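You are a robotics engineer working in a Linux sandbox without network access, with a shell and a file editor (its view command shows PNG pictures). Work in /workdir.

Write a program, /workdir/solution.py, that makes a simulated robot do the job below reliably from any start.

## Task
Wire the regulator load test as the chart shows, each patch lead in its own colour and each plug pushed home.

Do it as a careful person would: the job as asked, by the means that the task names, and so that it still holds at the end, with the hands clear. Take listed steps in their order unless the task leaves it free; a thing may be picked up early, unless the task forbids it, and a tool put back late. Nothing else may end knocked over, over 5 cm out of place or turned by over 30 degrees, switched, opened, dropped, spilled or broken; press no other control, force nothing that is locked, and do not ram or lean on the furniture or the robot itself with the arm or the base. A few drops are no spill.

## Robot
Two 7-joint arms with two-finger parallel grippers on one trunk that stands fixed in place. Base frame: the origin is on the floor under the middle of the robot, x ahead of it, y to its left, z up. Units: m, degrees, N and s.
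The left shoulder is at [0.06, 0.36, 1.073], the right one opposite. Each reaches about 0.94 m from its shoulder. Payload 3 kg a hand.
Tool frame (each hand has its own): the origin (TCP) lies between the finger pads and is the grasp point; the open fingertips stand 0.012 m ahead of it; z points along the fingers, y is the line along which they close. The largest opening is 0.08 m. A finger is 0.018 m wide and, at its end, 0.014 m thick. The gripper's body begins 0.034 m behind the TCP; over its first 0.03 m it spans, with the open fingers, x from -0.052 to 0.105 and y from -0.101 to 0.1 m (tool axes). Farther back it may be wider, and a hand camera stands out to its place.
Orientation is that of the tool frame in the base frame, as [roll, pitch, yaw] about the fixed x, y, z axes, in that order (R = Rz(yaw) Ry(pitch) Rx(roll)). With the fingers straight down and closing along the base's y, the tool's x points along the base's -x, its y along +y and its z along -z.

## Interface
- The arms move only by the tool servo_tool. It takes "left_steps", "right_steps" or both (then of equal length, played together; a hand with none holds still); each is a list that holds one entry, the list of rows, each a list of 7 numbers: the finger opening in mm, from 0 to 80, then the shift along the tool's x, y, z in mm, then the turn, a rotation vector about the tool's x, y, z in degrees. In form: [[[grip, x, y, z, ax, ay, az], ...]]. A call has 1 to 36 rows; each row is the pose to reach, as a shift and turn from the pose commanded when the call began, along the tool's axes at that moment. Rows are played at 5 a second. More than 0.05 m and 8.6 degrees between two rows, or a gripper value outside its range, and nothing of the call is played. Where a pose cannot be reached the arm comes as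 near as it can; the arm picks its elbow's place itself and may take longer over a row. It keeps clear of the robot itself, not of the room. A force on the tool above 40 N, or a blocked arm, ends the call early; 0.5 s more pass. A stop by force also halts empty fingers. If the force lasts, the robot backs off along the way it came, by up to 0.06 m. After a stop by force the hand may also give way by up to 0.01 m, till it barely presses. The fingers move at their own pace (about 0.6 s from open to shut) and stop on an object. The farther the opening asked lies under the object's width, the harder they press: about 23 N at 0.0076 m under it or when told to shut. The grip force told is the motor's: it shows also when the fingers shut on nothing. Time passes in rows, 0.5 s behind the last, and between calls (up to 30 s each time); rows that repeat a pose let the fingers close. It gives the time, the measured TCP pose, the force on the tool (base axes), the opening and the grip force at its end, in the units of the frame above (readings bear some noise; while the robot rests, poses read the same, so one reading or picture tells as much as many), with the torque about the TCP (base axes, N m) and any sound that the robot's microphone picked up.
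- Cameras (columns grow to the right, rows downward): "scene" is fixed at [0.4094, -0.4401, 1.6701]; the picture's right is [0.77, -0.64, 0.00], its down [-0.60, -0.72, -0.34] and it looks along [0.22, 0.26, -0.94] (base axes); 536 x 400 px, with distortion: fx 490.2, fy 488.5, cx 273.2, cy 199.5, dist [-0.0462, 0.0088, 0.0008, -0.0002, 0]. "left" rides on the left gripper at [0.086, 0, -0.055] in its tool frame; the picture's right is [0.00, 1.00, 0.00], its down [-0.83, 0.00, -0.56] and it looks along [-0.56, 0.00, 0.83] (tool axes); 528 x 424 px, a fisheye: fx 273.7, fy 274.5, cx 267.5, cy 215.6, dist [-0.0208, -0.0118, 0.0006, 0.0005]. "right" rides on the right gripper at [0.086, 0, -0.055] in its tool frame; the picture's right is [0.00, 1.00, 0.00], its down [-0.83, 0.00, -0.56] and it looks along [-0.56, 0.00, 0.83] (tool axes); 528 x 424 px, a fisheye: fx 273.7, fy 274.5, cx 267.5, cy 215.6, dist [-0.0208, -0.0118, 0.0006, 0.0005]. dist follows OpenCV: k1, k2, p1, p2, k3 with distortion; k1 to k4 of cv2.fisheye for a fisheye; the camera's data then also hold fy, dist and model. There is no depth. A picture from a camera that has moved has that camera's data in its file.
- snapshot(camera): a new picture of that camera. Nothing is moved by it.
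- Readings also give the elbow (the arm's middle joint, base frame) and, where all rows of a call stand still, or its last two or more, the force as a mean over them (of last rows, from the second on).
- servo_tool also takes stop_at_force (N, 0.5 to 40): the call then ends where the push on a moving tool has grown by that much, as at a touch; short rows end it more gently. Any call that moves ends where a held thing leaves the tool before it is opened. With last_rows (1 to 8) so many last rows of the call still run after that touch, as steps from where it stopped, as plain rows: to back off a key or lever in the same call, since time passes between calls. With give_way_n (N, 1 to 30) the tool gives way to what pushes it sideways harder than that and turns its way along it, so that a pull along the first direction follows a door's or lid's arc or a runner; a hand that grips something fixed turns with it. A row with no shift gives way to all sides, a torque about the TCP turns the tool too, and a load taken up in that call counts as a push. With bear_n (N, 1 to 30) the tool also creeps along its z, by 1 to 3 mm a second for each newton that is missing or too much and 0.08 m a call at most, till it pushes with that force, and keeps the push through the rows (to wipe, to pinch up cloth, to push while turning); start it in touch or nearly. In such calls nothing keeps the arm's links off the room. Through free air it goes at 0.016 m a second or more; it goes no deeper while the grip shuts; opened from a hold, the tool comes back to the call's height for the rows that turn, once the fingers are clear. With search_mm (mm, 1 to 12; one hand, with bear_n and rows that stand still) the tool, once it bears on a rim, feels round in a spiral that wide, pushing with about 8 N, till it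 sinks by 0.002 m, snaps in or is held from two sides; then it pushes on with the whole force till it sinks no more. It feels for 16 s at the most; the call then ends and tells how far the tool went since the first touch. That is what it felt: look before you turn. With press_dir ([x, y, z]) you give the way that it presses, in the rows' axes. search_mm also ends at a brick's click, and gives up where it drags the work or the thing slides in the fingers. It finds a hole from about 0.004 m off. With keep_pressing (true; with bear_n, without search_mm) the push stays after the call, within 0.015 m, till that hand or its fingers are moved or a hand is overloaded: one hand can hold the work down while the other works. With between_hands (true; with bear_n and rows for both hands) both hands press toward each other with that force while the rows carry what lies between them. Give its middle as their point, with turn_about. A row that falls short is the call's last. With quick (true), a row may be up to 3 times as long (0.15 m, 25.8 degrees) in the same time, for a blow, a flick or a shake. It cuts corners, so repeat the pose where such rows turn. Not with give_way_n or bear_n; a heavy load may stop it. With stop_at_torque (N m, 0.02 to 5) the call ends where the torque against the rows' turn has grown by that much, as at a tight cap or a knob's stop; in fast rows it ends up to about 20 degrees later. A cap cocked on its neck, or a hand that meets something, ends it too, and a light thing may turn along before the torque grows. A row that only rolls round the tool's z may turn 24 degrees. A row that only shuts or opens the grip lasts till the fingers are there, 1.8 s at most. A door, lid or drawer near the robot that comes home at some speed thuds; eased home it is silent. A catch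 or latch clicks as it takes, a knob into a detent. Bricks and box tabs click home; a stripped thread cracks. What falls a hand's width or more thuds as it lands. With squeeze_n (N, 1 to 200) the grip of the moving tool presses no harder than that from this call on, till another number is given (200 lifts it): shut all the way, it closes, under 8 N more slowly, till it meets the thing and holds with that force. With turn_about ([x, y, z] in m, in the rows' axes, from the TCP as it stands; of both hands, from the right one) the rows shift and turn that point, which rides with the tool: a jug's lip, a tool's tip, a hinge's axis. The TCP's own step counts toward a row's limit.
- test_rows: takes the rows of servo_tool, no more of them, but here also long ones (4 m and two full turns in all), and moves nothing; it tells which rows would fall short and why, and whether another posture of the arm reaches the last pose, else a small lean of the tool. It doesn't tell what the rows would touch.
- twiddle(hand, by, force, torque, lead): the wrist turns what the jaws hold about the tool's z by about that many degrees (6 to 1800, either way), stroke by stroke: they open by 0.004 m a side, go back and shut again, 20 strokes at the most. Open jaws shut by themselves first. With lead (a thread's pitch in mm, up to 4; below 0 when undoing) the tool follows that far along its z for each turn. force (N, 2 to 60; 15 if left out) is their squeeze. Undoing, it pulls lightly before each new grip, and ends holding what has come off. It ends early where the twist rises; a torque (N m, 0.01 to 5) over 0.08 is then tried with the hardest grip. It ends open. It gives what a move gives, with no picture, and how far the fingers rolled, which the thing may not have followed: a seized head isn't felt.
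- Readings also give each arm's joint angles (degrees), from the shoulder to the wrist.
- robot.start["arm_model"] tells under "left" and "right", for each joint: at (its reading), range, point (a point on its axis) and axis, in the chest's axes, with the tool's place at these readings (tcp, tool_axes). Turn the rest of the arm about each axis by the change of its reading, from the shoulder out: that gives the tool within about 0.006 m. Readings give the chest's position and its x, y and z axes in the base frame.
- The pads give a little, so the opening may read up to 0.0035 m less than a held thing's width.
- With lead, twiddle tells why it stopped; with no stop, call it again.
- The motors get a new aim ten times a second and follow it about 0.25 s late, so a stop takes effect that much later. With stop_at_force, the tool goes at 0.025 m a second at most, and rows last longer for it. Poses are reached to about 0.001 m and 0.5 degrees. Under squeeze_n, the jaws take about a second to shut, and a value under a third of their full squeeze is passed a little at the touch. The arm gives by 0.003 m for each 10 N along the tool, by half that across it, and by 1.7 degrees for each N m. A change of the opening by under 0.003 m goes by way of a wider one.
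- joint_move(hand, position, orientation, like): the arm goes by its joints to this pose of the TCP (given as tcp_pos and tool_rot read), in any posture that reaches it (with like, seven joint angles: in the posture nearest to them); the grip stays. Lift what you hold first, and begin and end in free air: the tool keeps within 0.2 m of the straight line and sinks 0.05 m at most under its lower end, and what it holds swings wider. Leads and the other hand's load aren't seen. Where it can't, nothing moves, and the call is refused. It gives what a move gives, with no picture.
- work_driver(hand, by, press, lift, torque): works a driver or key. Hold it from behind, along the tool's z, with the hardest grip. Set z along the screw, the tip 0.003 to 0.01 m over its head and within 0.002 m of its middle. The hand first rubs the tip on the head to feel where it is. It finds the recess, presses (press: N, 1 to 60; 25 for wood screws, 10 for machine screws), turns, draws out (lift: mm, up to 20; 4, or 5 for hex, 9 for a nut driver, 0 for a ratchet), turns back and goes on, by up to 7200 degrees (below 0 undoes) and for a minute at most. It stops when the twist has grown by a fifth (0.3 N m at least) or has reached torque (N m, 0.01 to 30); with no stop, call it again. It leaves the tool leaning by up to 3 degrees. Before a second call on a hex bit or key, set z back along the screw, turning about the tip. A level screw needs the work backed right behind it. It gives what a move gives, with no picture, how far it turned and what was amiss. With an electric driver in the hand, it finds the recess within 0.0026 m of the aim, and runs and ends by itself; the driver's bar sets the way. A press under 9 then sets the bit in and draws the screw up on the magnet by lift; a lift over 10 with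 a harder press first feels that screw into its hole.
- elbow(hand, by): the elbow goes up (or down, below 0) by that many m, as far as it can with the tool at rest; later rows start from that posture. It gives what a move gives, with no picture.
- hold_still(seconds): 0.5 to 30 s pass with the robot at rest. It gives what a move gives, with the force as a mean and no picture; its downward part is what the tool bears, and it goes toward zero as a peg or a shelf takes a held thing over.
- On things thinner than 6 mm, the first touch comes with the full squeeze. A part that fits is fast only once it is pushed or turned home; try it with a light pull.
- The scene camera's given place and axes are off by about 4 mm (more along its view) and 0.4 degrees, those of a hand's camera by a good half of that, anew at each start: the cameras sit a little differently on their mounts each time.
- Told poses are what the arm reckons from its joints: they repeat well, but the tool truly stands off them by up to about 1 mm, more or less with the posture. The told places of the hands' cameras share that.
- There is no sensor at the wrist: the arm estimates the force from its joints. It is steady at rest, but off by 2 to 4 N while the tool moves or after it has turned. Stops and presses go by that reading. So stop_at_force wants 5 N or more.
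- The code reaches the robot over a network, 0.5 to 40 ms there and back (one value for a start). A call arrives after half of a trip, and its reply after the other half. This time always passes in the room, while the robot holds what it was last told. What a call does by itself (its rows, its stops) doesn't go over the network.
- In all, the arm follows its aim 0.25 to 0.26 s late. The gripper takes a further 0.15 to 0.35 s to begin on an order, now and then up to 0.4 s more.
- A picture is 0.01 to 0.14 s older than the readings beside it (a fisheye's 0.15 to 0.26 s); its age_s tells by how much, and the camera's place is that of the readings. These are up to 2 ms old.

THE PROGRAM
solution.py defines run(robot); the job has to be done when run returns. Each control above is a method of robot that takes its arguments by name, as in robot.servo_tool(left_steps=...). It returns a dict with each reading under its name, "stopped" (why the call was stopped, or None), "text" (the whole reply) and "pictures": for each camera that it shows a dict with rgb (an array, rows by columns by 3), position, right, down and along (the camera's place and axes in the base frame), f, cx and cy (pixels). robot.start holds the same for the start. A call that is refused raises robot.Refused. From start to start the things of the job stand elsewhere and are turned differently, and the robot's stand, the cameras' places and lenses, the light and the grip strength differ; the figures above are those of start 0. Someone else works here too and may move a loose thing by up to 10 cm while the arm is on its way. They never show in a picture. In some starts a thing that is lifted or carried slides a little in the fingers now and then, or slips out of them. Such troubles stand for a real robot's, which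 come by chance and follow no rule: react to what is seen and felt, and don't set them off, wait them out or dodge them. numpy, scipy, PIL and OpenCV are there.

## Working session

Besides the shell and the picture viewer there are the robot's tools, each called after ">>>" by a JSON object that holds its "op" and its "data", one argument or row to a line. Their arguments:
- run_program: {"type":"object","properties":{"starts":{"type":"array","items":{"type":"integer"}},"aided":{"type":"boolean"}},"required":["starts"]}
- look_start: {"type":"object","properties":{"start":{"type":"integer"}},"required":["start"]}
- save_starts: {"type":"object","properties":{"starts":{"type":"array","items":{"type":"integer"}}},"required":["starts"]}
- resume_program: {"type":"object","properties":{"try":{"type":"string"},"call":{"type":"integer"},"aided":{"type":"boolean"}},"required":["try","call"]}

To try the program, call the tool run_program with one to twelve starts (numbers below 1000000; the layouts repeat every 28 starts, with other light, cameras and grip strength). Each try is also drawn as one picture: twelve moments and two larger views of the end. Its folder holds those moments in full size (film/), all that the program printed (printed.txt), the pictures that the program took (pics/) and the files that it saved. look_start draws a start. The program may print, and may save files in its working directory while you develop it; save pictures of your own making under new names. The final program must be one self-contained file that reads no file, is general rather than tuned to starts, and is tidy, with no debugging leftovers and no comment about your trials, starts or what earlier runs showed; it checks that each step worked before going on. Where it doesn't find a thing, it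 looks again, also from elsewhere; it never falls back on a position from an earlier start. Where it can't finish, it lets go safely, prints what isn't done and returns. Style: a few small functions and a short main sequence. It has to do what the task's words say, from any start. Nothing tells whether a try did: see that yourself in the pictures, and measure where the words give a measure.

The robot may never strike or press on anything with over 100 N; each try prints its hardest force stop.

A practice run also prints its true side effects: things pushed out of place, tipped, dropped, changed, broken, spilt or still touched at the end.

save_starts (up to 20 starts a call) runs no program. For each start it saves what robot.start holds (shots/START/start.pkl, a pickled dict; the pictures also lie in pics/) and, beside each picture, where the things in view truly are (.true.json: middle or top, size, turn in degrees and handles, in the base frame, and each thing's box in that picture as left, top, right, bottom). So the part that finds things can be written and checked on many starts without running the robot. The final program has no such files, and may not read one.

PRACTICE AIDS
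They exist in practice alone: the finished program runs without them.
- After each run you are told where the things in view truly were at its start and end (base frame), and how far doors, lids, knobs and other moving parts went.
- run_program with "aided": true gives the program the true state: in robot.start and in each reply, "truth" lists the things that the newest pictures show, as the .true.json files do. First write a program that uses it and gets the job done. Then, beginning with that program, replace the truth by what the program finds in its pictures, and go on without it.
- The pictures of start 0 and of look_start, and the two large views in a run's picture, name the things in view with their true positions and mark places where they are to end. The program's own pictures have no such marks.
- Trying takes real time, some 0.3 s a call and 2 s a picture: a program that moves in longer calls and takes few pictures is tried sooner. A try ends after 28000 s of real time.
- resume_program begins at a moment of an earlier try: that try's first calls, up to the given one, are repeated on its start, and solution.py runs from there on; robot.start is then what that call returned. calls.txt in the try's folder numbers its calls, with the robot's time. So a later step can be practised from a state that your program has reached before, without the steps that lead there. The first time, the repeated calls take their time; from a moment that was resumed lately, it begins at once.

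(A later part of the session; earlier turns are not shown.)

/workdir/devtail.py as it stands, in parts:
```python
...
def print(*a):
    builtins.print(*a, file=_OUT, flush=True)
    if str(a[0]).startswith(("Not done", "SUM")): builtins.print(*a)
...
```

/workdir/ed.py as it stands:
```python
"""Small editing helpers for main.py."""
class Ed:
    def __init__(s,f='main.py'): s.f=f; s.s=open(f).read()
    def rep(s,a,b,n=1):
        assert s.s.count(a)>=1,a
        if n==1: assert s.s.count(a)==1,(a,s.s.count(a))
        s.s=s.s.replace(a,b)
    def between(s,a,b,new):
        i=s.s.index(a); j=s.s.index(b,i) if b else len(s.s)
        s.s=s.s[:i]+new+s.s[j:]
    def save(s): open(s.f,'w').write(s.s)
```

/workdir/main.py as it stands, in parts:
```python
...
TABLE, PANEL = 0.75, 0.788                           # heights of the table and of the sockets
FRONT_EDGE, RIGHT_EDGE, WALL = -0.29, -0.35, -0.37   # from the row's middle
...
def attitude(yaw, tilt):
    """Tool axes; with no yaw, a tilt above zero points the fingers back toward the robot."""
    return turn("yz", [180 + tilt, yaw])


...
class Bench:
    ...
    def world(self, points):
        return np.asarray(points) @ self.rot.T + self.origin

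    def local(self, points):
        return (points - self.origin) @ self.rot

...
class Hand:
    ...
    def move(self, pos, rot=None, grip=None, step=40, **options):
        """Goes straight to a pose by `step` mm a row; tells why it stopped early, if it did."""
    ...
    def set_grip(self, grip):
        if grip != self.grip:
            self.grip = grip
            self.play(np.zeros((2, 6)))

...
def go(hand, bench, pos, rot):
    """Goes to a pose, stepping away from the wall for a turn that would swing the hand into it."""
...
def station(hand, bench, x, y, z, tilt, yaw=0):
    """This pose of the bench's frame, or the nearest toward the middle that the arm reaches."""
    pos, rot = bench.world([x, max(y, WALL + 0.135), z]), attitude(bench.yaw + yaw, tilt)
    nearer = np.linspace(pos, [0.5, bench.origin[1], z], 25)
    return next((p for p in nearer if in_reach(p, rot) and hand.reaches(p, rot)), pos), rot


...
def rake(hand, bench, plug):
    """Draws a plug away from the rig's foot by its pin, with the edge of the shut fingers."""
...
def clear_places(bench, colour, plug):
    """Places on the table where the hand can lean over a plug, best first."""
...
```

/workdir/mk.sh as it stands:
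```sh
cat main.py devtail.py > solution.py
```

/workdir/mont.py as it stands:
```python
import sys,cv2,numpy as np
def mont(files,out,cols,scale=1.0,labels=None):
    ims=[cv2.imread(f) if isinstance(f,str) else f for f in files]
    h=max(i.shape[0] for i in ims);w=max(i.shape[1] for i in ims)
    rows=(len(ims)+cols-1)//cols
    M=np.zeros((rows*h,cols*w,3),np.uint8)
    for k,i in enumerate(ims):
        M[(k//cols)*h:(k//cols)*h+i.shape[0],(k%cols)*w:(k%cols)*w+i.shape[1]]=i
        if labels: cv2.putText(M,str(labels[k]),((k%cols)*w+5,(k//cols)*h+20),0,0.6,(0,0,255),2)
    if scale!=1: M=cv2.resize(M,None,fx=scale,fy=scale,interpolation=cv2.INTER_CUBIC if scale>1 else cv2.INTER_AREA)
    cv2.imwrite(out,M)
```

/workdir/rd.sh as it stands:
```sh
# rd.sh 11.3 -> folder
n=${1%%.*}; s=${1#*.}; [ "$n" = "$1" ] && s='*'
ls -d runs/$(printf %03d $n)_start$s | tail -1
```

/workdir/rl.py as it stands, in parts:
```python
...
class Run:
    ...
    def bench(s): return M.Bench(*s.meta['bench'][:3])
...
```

View /workdir/v/a.png

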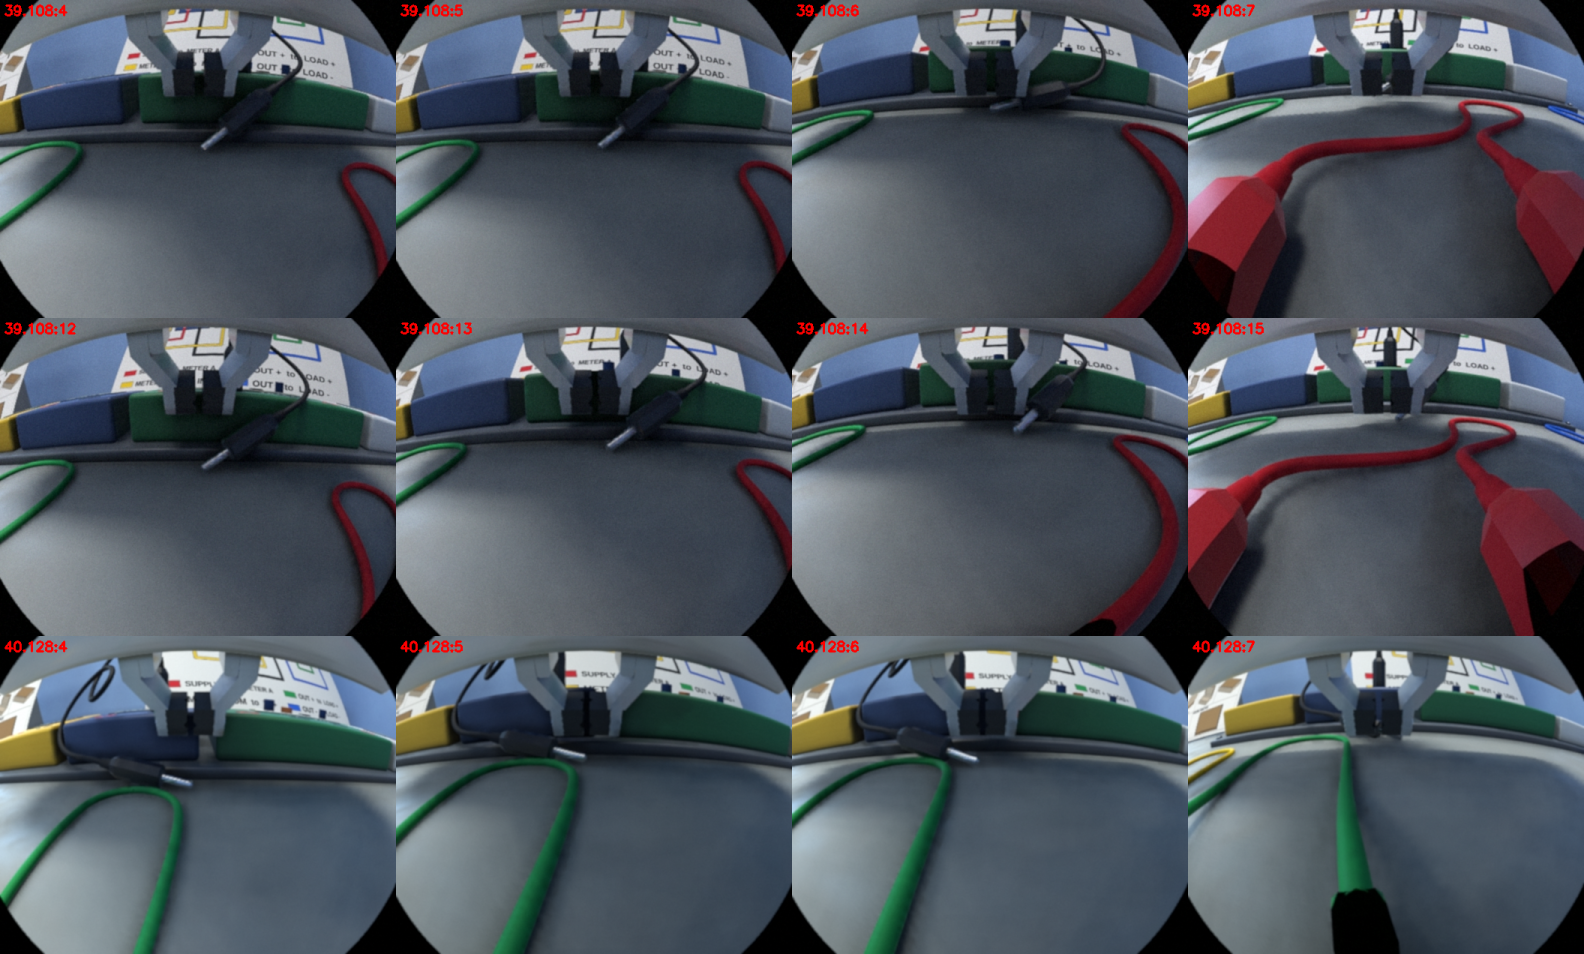

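```bash
cd /workdir && for r in 039_start108 040_start128 041_start151 037_start151 036_start128; do echo $r; grep -A22 "rake" runs/$r/log.txt | grep "stop_at_force" | sed 's/q \[.*}//; s/(right hand): the force on the tool//' | cut -c1-140 | awk '{print}' ; done; grep -rh "regulator\|supply" shots/0/pics/*scene*.true.json | head; python3 - <<'EOF'
from rl import Run
for a in ('39.108','40.128','41.151'):
    r=Run(a); print(r.meta['bench'])
for t in r.log[0]['truth']:
    if 'patch' not in t['name']: print({k:v for k,v in t.items() if k!='box'})
EOF
```

```text
039_start108
    #20 t311 servo [0.6292, -0.1829, 0.7895] [180.0, 31.1, -179.9] F [-3.2, 0.1, 1.0] gap 0.0048    
    #23 t313 servo [0.629, -0.182, 0.7889] [180.0, 31.1, -179.9] F [-0.1, 0.2, 0.1] gap 0.0048   stopped in row 3  passed its limit at 40 N 
    #26 t316 servo [0.6163, -0.1872, 0.7726] [-179.9, 31.3, -179.9] F [-1.5, -0.5, 8.4] gap 0.0048    
    #29 t322 servo [0.5713, -0.2011, 0.7708] [179.5, 30.8, 179.8] F [1.3, -1.0, 0.4] gap 0.0048    
    #32 t327 servo [0.5715, -0.2001, 0.84] [179.5, 30.8, 179.9] F [-1.7, -0.6, -1.5] gap 0.0048    
    #53 t362 servo [0.6291, -0.1886, 0.7901] [-179.7, 30.7, 179.9] F [-1.8, 0.9, 1.1] gap 0.0035    
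    #56 t365 servo [0.6291, -0.1882, 0.7782] [179.9, 31.1, 179.7] F [-1.7, -1.6, 1.0] gap 0.0035   stopped in row 8  changed by as much as w
    #59 t368 servo [0.6169, -0.193, 0.7699] [179.9, 31.0, -179.8] F [2.2, 0.2, -0.8] gap 0.0035    
    #62 t374 servo [0.5716, -0.2071, 0.7709] [179.9, 31.0, -179.9] F [-1.2, 0.9, 0.5] gap 0.0035    
    #65 t379 servo [0.571, -0.2069, 0.8395] [179.9, 31.0, -179.8] F [-2.5, -0.5, -0.6] gap 0.0035    
040_start128
    #21 t390 servo [0.7273, -0.1325, 0.7904] [179.8, 30.8, 179.9] F [-1.7, -1.2, -1.5] gap 0.003    
    #24 t393 servo [0.729, -0.1329, 0.7755] [179.4, 31.2, 179.7] F [1.0, 0.3, 0.6] gap 0.003   stopped in row 9  changed by as much as was a
    #27 t397 servo [0.72, -0.1305, 0.7752] [179.6, 31.5, 179.6] F [0.0, 0.1, 0.1] gap 0.003   stopped in row 7  changed by as much as was as
    #30 t403 servo [0.67, -0.1131, 0.7709] [179.8, 31.2, 179.6] F [0.2, 0.3, 0.2] gap 0.003    
    #33 t408 servo [0.6705, -0.1124, 0.84] [-179.9, 30.9, -179.9] F [-0.2, 0.8, -0.2] gap 0.003    
    #47 t433 servo [0.7277, -0.1286, 0.7902] [180.0, 31.1, -179.9] F [1.4, 0.2, -0.8] gap 0.0042    
    #50 t436 servo [0.7275, -0.1286, 0.7687] [180.0, 31.0, 179.8] F [-2.4, 0.6, 2.2] gap 0.0042    
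    #53 t439 servo [0.7155, -0.1239, 0.7685] [180.0, 31.0, 179.8] F [-1.1, -1.7, -0.6] gap 0.0042    
    #56 t445 servo [0.669, -0.1084, 0.771] [-180.0, 31.0, -179.8] F [1.7, 0.6, 0.1] gap 0.0042    
    #59 t450 servo [0.6695, -0.1078, 0.8401] [-180.0, 31.0, -179.8] F [-1.0, 0.0, 0.3] gap 0.0042    
041_start151
    #14 t1395 servo [0.627, -0.3272, 0.7897] [179.6, 30.9, 179.9] F [-0.9, 0.2, 0.6] gap 0.0035    
    #17 t1399 servo [0.6291, -0.3272, 0.7691] [-179.8, 31.0, -179.8] F [0.9, -1.5, 1.2] gap 0.0035    
    #20 t1402 servo [0.6145, -0.3328, 0.7696] [-179.8, 31.0, -179.8] F [1.4, 0.5, 0.0] gap 0.0035    
    #23 t1408 servo [0.5693, -0.3509, 0.7706] [-179.8, 31.0, 179.7] F [0.1, 0.7, -0.5] gap 0.0035    
    #26 t1412 servo [0.569, -0.3511, 0.8398] [-179.8, 31.0, 179.7] F [-0.3, -0.2, -1.1] gap 0.0035    
    #27 t1415 servo [0.5467, -0.3519, 0.8796] [179.6, 20.5, 179.5] F [2.1, 1.7, 1.3] gap 0.0035    
    #28 t1418 servo [0.5223, -0.3504, 0.9205] [-179.8, 9.9, -179.9] F [-0.7, 0.3, 0.6] gap 0.0035    
037_start151
    #14 t1397 servo [0.6265, -0.3472, 0.7935] [179.7, 35.1, 180.0] F [-0.8, -0.4, 0.4] gap 0.0035    
    #15 t1399 servo [0.6289, -0.3474, 0.7758] [-179.8, 35.5, 180.0] F [1.8, -0.2, 6.1] gap 0.0035    
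    #16 t1401 servo [0.6188, -0.3483, 0.777] [-179.8, 35.3, 180.0] F [0.8, -0.2, 1.0] gap 0.0035   stopped in row 5  changed by as much as w
    #17 t1403 servo [0.6037, -0.3478, 0.7758] [-179.9, 35.3, 179.9] F [-0.6, -0.2, -1.7] gap 0.0035    ['right hand out of reach, approached
    #18 t1405 servo [0.6295, -0.3483, 0.7827] [-179.6, 34.4, 180.0] F [-1.3, 0.4, 1.2] gap 0.0035   stopped in row 3  changed by as much as 
    #19 t1410 servo [0.576, -0.3486, 0.8505] [-179.8, 22.4, 179.9] F [3.1, 1.4, -0.4] gap 0.0035    
    #20 t1414 servo [0.5233, -0.3491, 0.9207] [179.8, 9.8, 179.8] F [1.1, -0.5, -0.9] gap 0.0035    
    #33 t1438 servo [0.6272, -0.3457, 0.7933] [179.9, 35.1, -179.9] F [-2.1, -1.3, -0.6] gap 0.004    
    #34 t1441 servo [0.6287, -0.3447, 0.7767] [-179.7, 35.5, -179.8] F [1.8, -2.7, 8.3] gap 0.0043    
    #35 t1442 servo [0.6182, -0.3448, 0.7759] [-179.9, 35.0, 180.0] F [2.4, -0.8, 6.1] gap 0.004    
    #36 t1445 servo [0.5965, -0.3446, 0.7767] [-180.0, 34.6, 180.0] F [-1.0, -0.7, 1.8] gap 0.004    ['right hand out of reach, approached a
    #37 t1449 servo [0.6191, -0.3439, 0.8439] [-180.0, 34.6, 180.0] F [-0.2, 0.0, -3.0] gap 0.004    
    #38 t1453 servo [0.5944, -0.3435, 0.8866] [179.9, 22.1, 179.8] F [1.4, 0.1, 0.7] gap 0.004    
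    #39 t1458 servo [0.5464, -0.3441, 0.9244] [179.7, 10.1, -180.0] F [1.4, 1.6, 1.9] gap 0.004    
    #52 t1482 servo [0.6266, -0.3446, 0.7935] [-180.0, 34.9, -179.9] F [-1.0, -1.3, 0.9] gap 0.0047    
    #53 t1484 servo [0.6277, -0.3463, 0.7715] [-180.0, 34.9, -179.9] F [0.8, 0.3, -0.6] gap 0.0047    
    #54 t1486 servo [0.6176, -0.3461, 0.7722] [179.8, 35.3, 179.6] F [0.2, -0.1, -1.4] gap 0.0047    
    #55 t1487 servo [0.6066, -0.3459, 0.7738] [-179.9, 34.8, 179.8] F [-0.3, -0.4, -0.4] gap 0.0047    ['right hand out of reach, approached
    #56 t1489 servo [0.6295, -0.3453, 0.7783] [-179.9, 34.8, 179.8] F [-1.6, 0.5, 1.4] gap 0.0047   stopped in row 1  changed by as much as 
    #57 t1494 servo [0.5764, -0.3463, 0.8488] [-180.0, 22.6, -180.0] F [2.7, 1.2, -1.1] gap 0.0047    
    #58 t1498 servo [0.5228, -0.3446, 0.9207] [-179.7, 10.1, 180.0] F [0.9, -1.0, -0.9] gap 0.0047    
036_start128
    #21 t391 servo [0.7274, -0.1166, 0.7924] [-179.9, 35.3, 179.9] F [-0.4, 1.0, -1.8] gap 0.003    
    #22 t394 servo [0.7267, -0.1162, 0.7808] [179.8, 35.1, 180.0] F [0.7, -0.4, 1.5] gap 0.003   stopped in row 9  changed by as much as was
    #23 t396 servo [0.7221, -0.1164, 0.7777] [-179.7, 35.1, -179.7] F [-0.9, 0.6, 3.5] gap 0.0033   stopped in row 6  changed by as much as 
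    #24 t400 servo [0.6744, -0.1166, 0.7713] [-179.8, 34.1, -179.7] F [3.6, 0.2, 3.9] gap 0.003    
    #25 t404 servo [0.6728, -0.117, 0.8386] [-179.7, 34.8, -179.7] F [-0.4, -0.2, 1.7] gap 0.003    
    #47 t442 servo [0.7257, -0.1192, 0.7929] [-179.9, 35.0, -179.9] F [-0.8, 0.8, 0.1] gap 0.0042    
    #48 t444 servo [0.7287, -0.1193, 0.7743] [179.9, 35.3, -180.0] F [2.3, 0.5, 4.1] gap 0.0045    
    #49 t446 servo [0.7197, -0.1202, 0.7746] [179.5, 35.0, 179.6] F [3.8, -1.8, 6.4] gap 0.0042    
    #50 t450 servo [0.6744, -0.1198, 0.7738] [180.0, 34.8, 179.9] F [1.1, 1.0, 4.1] gap 0.0042    
    #51 t454 servo [0.6742, -0.1194, 0.8382] [-179.7, 34.6, -179.8] F [1.0, -0.6, -0.8] gap 0.0042    
[0.6647884325863995, -0.1795149168592575, 0.019902179667559472]
[0.7630740846128667, -0.17869055099663997, 0.001495815139495038]
[0.6631739354055363, -0.2789916257986274, -0.0034558124280608116]
{'name': 'brown kit box left front ear', 'centre': [0.481, 0.441, 0.751], 'handles': [[0.463, 0.433, 0.751]], 'moves': 'turns', 'axis': [0.0, 1.0, 0.0], 'pivot': [0.505, 0.442, 0.751], 'now': -0.0, 'shut_open': [90.0, 0.0]}
```

```bash
cd /workdir && grep "out of reach" runs/037_start151/log.txt | cut -c130-600; grep -c "out of reach" runs/02[2-6]*/log.txt | grep -v ":0"; grep -A1 "out of reach" runs/026*/log.txt | sed 's/F \[.*q \[/q [/' | cut -c6-330 | head -40
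```

```text
 {'stop_at_force': 10}   ['right hand out of reach, approached as far as the arm can: row 8 (row 8: joint 6 at its end (1 is at the shoulder); short by 0.003 m and 0.0 degrees)']
{'stop_at_force': 10}   ['right hand out of reach, approached as far as the arm can: row 10 (row 10: joint 6 at its end (1 is at the shoulder); short by 0.004 m and 0.0 degrees)']
] {'stop_at_force': 10}   ['right hand out of reach, approached as far as the arm can: row 6 (row 6: joint 6 at its end (1 is at the shoulder); short by 0.003 m and 0.0 degrees)']
runs/026_start108/log.txt:4
runs/026_start141/log.txt:1
026_start108/log.txt:    #743 t1183 servo [0.6537, -0.2898, 0.8127] [-179.5, 41.8, 179.7] q [24, 38, -15, 134, 2, -32, 13] {'bear_n': 6, 'search_mm': 4}  stopped in row 2 (right hand): it sank and bears again, or is held from two sides; the com ['right hand out of reach, approached as far as the arm can: row 2 (row 2: joint
026_start108/log.txt-  searched 11.3

026_start108/log.txt:    #751 t1191 servo [0.6559, -0.2901, 0.8084] [-179.6, 42.3, 179.8] q [23, 39, -14, 134, 3, -33, 12]    ['right hand out of reach, approached as far as the arm can: row 1 (row 1: joint 6 at its end (1 is at the shoulder); short by 0.004 m and 0.0 degrees)']
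026_start108/log.txt-    #752 t1191 servo [0.6558, -0.2902, 0.8083] [-179.8, 42.6, 179.7] q [25, 40, -17, 134, 0, -34, 16]    

026_start108/log.txt:    #754 t1193 servo [0.6559, -0.2903, 0.8083] [-179.8, 42.3, 179.8] q [22, 39, -14, 134, 2, -33, 13]    ['right hand out of reach, approached as far as the arm can: row 1 (row 1: joint 6 at its end (1 is at the shoulder); short by 0.004 m and 0.0 degrees)']
026_start108/log.txt-    #755 t1194 servo [0.6558, -0.2904, 0.8083] [-179.9, 42.5, 179.7] q [25, 40, -18, 134, -1, -33, 17]    

026_start108/log.txt:    #757 t1195 servo [0.6558, -0.2904, 0.8082] [-179.9, 42.5, 179.7] q [27, 40, -20, 134, -3, -34, 20]    ['right hand out of reach, approached as far as the arm can: row 1 (row 1: joint 6 at its end (1 is at the shoulder); short by 0.003 m and 0.0 degrees)']
026_start108/log.txt-    #758 t1196 servo [0.6558, -0.2904, 0.8082] [-179.6, 42.5, 179.6] q [26, 40, -19, 134, -1, -33, 18]    

026_start141/log.txt:    #482 t730 servo [0.6573, -0.3504, 0.8066] [179.9, 41.3, -179.8] q [5, 38, -4, 134, -2, -33, 5]    ['right hand out of reach, approached as far as the arm can: row 1 (row 1: joint 6 at its end (1 is at the shoulder); short by 0.004 m and 0.0 degrees)']
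026_start141/log.txt-    #483 t730 servo [0.6572, -0.3503, 0.8065] [-179.9, 41.4, -179.7] q [3, 38, -2, 134, 0, -33, 2]    
```

```bash
cd /workdir && cat > p1.py <<'EOF'
from ed import Ed
e=Ed()
e.between('def rake(hand, bench, plug):','def clear_places(','''def rake(hand, bench, plug):
    """Draws a plug away from the rig's foot by its pin, with the edge of the shut fingers."""
    def edge_at(x, past, height, tilt=-31):
        rot = attitude(bench.yaw, tilt)
        return bench.world([x, y + past * plug.axis @ bench.rot[:, 1], TABLE + height]) - rot @ [0.009, 0, 0.012], rot

    y = max(bench.local(plug.tip)[1], WALL + 0.125)
    print("  rake")  # DEV
    go(hand, bench, *station(hand, bench, -0.13, y, 0.92, -10))
    hand.set_grip(4)
    go(hand, bench, *edge_at(-0.09, 0.004, 0.06, -20))
    for stop in ((-0.037, 0.004, 0.025), (-0.0365, 0.004, 0.0035), (-0.05, -0.002, 0.0045), (-0.1, -0.02, 0.006, -20)):
        hand.move(*edge_at(*stop), step=2.5, stop_at_force=10)


''')
e.rep("held_back = not stopped and np.linalg.norm(pos - self.pos) > 0.002","held_back = not stopped and 0.002 < np.linalg.norm(pos - self.pos) < 0.012")
e.save()
EOF
python3 p1.py; cat seg.sh; sed -n '/#696 /,/#712 /p' runs/026_start128/log.txt | sed 's/q \[[^]]*\]//' | cut -c1-170; echo; sed -n '/#238 /,/#272 /p' runs/026_start153/log.txt | sed 's/q \[[^]]*\]//' | cut -c1-150; echo; sed -n '/#425 /,/#432 /p' runs/026_start151/log.txt | sed 's/q \[[^]]*\]//' | cut -c1-150
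```

```text
# seg.sh RUN snapA snapB
d=$(sh rd.sh $1)
awk -v a=$2 -v b=$3 '/ snap [0-9]/{s=$3} s>=a && s<b {print}' $d/log.txt | sed 's/np.float64//g; s/\(\.[0-9][0-9][0-9][0-9]\)[0-9]*/\1/g; s/,//g; s/  */ /g' | cut -c1-${4:-210}
    #696 t1123 servo [0.5494, -0.0623, 0.8091] [-179.9, 29.9, 123.2] F [-0.8, -0.7, -0.8] gap 0.0105  {'stop_at_force': 10}   
    #697 t1124 joint [0.5493, -0.0621, 0.8092] [-179.9, 29.9, 123.2] F [-0.3, -1.8, -0.4] gap 0.0105     
    #698 t1125 joint [0.5499, -0.0624, 0.8052] [-172.0, 19.7, 154.0] F [-1.1, 1.3, 0.5] gap 0.0105     
    #699 t1126 joint [0.5495, -0.0623, 0.8014] [-176.8, 15.7, -177.9] F [-0.6, 2.1, 1.2] gap 0.0105     
    #700 t1128 joint [0.5502, -0.0618, 0.7967] [179.9, 24.9, -150.1] F [-3.5, 1.9, -0.5] gap 0.0105     
    #701 t1130 servo [0.5505, -0.0615, 0.7811] [-179.7, 25.2, -150.0] F [-0.7, 1.6, 2.9] gap 0.0105  {'stop_at_force': 10}  stopped in row 6 (right hand): the force on th
    #702 t1131 servo [0.5494, -0.062, 0.7809] [-179.7, 25.3, -150.0] F [-0.1, 2.4, 4.6] gap 0.0114  {'squeeze_n': 3}   
    #703 t1136 servo [0.5668, -0.0518, 0.7736] [-179.3, -48.0, -150.3] F [0.0, 3.1, 1.6] gap 0.0117    stopped in row 24 (right hand): the force on the tool passed its li
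    #704 t1138 servo [0.5679, -0.0514, 0.7735] [-179.9, -48.5, -149.8] F [1.4, -0.4, 2.6] gap 0.0117  {'stop_at_force': 8}  stopped in row 4 (right hand): the force on th
    #705 t1139 servo [0.5668, -0.0523, 0.7737] [-179.8, -48.5, -150.4] F [1.1, -1.5, 2.1] gap 0.0105  {'squeeze_n': 200}   
    #706 t1142 servo [0.5671, -0.0517, 0.8198] [-179.9, -48.4, -150.3] F [-1.4, -0.5, 1.7] gap 0.0105  {'stop_at_force': 10}   
    #707 t1147 servo [0.5529, -0.0514, 0.9194] [-176.9, -35.9, -161.7] F [0.1, 0.1, -2.4] gap 0.0105  {'stop_at_force': 10}   
    #708 t1152 servo [0.5379, -0.0524, 1.0202] [-177.5, -23.0, -171.0] F [2.8, -0.7, 0.9] gap 0.0105  {'stop_at_force': 10}   
    #709 t1157 servo [0.5228, -0.0511, 1.1197] [179.8, -9.7, 179.8] F [-0.9, -0.6, -0.8] gap 0.0105  {'stop_at_force': 10}   
    #710 t1159 joint [0.5231, -0.1948, 1.1198] [-179.4, -9.3, 179.9] F [-0.9, -0.7, -0.2] gap 0.0105     
    #711 t1160 joint [0.5233, -0.3397, 1.12] [-179.8, -10.2, 179.9] F [1.0, 0.2, 0.6] gap 0.0105     
    #712 t1162 joint [0.5483, -0.3392, 1.0198] [-179.3, -10.1, 179.9] F [0.3, -1.1, 1.5] gap 0.0105     

    #238 t359 joint [0.6943, 0.0313, 0.8483] [179.6, 27.7, 177.1] F [-2.1, 0.2, 2.2] gap 0.0112     
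    #239 t360 joint [0.7552, 0.0314, 0.8408] [179.9, 41.1, 179.6] F [-0.6, -1.4, 1.0] gap 0.0112     
    #240 t362 hold_ [0.7552, 0.0312, 0.8403] [179.9, 41.0, 179.6] F [-0.6, -1.1, 0.9] gap 0.0112  {'seconds': 0.6}   
    #241 snap 29
  held fit [(0.47, [-7.1, 0.0, 0.0, 1.8]), (0.413, [-7.4, 1.5, -2.7, 1.8])]
  TRUE prior red err [-0.2  0.2 -5.8] pitch 89.9 true 90 yaw -137.6 true -45
  TRUE held red err [-0.2  1.9  1.3] pitch 89.9 true 90 yaw -137.1 true -45
    #242 t363 servo [0.7545, 0.0304, 0.8196] [179.9, 41.0, -179.9] F [-0.6, -0.6, 1.5] gap 0.0112     
    #243 t364 servo [0.7556, 0.0288, 0.818] [179.9, 41.0, -179.9] F [-0.4, 0.3, 1.2] gap 0.0112     
    #244 t366 servo [0.7552, 0.0298, 0.8082] [179.9, 41.1, -179.9] F [0.0, -0.5, 3.1] gap 0.0112  {'stop_at_force': 7}   
  pecks [6.7]
    #245 t367 servo [0.7556, 0.03, 0.8063] [179.9, 41.1, -179.9] F [-0.8, -0.3, 4.5] gap 0.0112     
    #246 t367 servo [0.7551, 0.0296, 0.8053] [179.7, 41.3, 180.0] F [1.1, 0.9, 6.7] gap 0.0112     
    #247 t368 servo [0.7553, 0.0297, 0.8045] [179.8, 41.2, -179.9] F [-3.0, -0.6, 9.1] gap 0.0112     
    #248 t369 servo [0.755, 0.0299, 0.8032] [179.7, 41.4, -180.0] F [-0.7, -0.1, 11.2] gap 0.0112     
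    #249 t370 servo [0.755, 0.0299, 0.8032] [179.7, 41.4, -180.0] F [-1.9, -1.1, 14.5] gap 0.0112     
    #250 t370 servo [0.755, 0.0299, 0.8031] [179.7, 41.5, -179.9] F [-3.0, -2.3, 19.3] gap 0.0112     
    #251 t371 servo [0.755, 0.0299, 0.8031] [179.7, 41.5, -179.9] F [-1.1, -0.9, 20.3] gap 0.0112     
    #252 t372 servo [0.755, 0.0299, 0.8031] [179.7, 41.6, -179.9] F [-1.8, -1.3, 22.1] gap 0.0112     
    #253 t373 servo [0.755, 0.0299, 0.8031] [179.7, 41.6, -179.9] F [-2.1, -1.7, 23.8] gap 0.0112     
    #254 t373 servo [0.755, 0.0299, 0.8031] [179.7, 41.6, -179.9] F [-2.3, -2.0, 25.1] gap 0.0112     
    #255 t374 servo [0.755, 0.0299, 0.8031] [179.7, 41.7, 180.0] F [-0.2, 0.0, 24.6] gap 0.0112     
  pushed 11 11.7 [ 0.2 -0.3 23.4] []
    #256 t375 servo [0.7552, 0.03, 0.8032] [179.9, 41.0, 179.8] F [2.3, 1.9, 2.4] gap 0.0112     
    #257 t376 servo [0.7552, 0.0282, 0.8031] [-179.6, 40.8, -179.9] F [-0.3, -1.3, 2.9] gap 0.02     
    #258 t377 servo [0.7569, 0.0301, 0.8033] [-179.9, 37.9, 179.8] F [-1.2, -0.4, -0.6] gap 0.0204  {'stop_at_force': 10}  stopped in row 3 (right han
    #259 t378 servo [0.7615, 0.0313, 0.8102] [179.9, 32.2, 179.7] F [0.3, 0.3, 0.8] gap 0.0204  {'stop_at_force': 10}   
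    #260 t379 servo [0.762, 0.0302, 0.81] [-179.9, 32.2, 179.7] F [0.9, -2.1, 1.5] gap 0.0116     
    #261 t380 servo [0.762, 0.0302, 0.81] [-179.9, 32.2, 179.7] F [-0.1, -3.1, 4.5] gap 0.0116     
    #262 t381 servo [0.762, 0.0302, 0.8099] [-179.9, 32.3, 179.7] F [-1.7, -4.2, 8.8] gap 0.0116     
    #263 t382 servo [0.7616, 0.03, 0.8083] [179.9, 32.4, 179.6] F [0.1, -2.4, 9.6] gap 0.0116   snap  
    #264 t382 servo [0.7617, 0.0301, 0.8066] [179.8, 32.4, 179.6] F [-2.4, -2.5, 12.0] gap 0.0116     
    #265 t383 servo [0.7616, 0.0301, 0.8066] [179.7, 32.6, 179.5] F [0.0, -2.3, 14.6] gap 0.0116     
    #266 t384 servo [0.7616, 0.0301, 0.8066] [179.7, 32.6, 179.5] F [-3.3, -2.7, 18.1] gap 0.0116     
    #267 t385 servo [0.7616, 0.0301, 0.8066] [179.6, 32.7, 179.5] F [-2.0, -4.1, 21.3] gap 0.0116     
    #268 t385 servo [0.7615, 0.03, 0.8066] [179.6, 32.8, 179.5] F [0.4, -2.3, 20.3] gap 0.0116     
    #269 t386 servo [0.7615, 0.03, 0.8066] [179.5, 32.8, 179.5] F [-2.7, -2.9, 24.0] gap 0.0116     
    #270 t387 servo [0.7615, 0.03, 0.8066] [179.4, 32.9, 179.5] F [-0.4, -0.9, 23.2] gap 0.0116     
  pushed 10 15.4 [-0.7 -1.2 22.4] ['snap']
    #271 t388 servo [0.7617, 0.0302, 0.8066] [-180.0, 32.3, 179.6] F [2.3, -1.9, 2.1] gap 0.0116     
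    #272 t389 servo [0.761, 0.0316, 0.8071] [179.9, 32.1, 179.9] F [2.0, 0.4, 0.8] gap 0.0196     

    #425 t617 servo [0.5259, -0.1629, 0.7641] [179.9, 0.1, -117.4] F [0.0, 0.1, -2.0] gap 0.0272     
    #426 t618 servo [0.5259, -0.1629, 0.7641] [179.9, 0.1, -117.4] F [0.0, 0.1, -2.0] gap 0.0653     
    #427 t619 servo [0.526, -0.1634, 0.7624] [180.0, 0.1, -117.4] F [-1.4, -0.4, 2.5] gap 0.0653  {'stop_at_force': 8}  stopped in row 3 (right hand):
    #428 t620 servo [0.527, -0.1624, 0.7622] [180.0, 0.0, -117.9] F [-0.8, -1.9, 5.2] gap 0.065  {'stop_at_force': 14}   
    #429 t621 servo [0.5277, -0.162, 0.7622] [179.8, 0.0, -117.9] F [1.2, 0.7, 2.1] gap 0.0272    stopped in row 1 (right hand): the force on the tool
    #430 t623 servo [0.5276, -0.1618, 0.7622] [179.9, 0.0, -117.9] F [1.0, 1.8, 1.2] gap 0.065     
    #431 t627 servo [0.5281, -0.1613, 0.8419] [179.9, 0.0, -117.9] F [0.8, 0.4, -1.0] gap 0.065  {'stop_at_force': 10}   
    #432 t629 servo [0.5276, -0.1613, 0.8634] [-179.2, 2.6, -133.5] F [-0.7, -1.5, -1.6] gap 0.065  {'stop_at_force': 10}   
```

```bash
cd /workdir && cp main.py main_v8.py && sh mk.sh && python3 -c "import solution"
```

```text
(no output)
```

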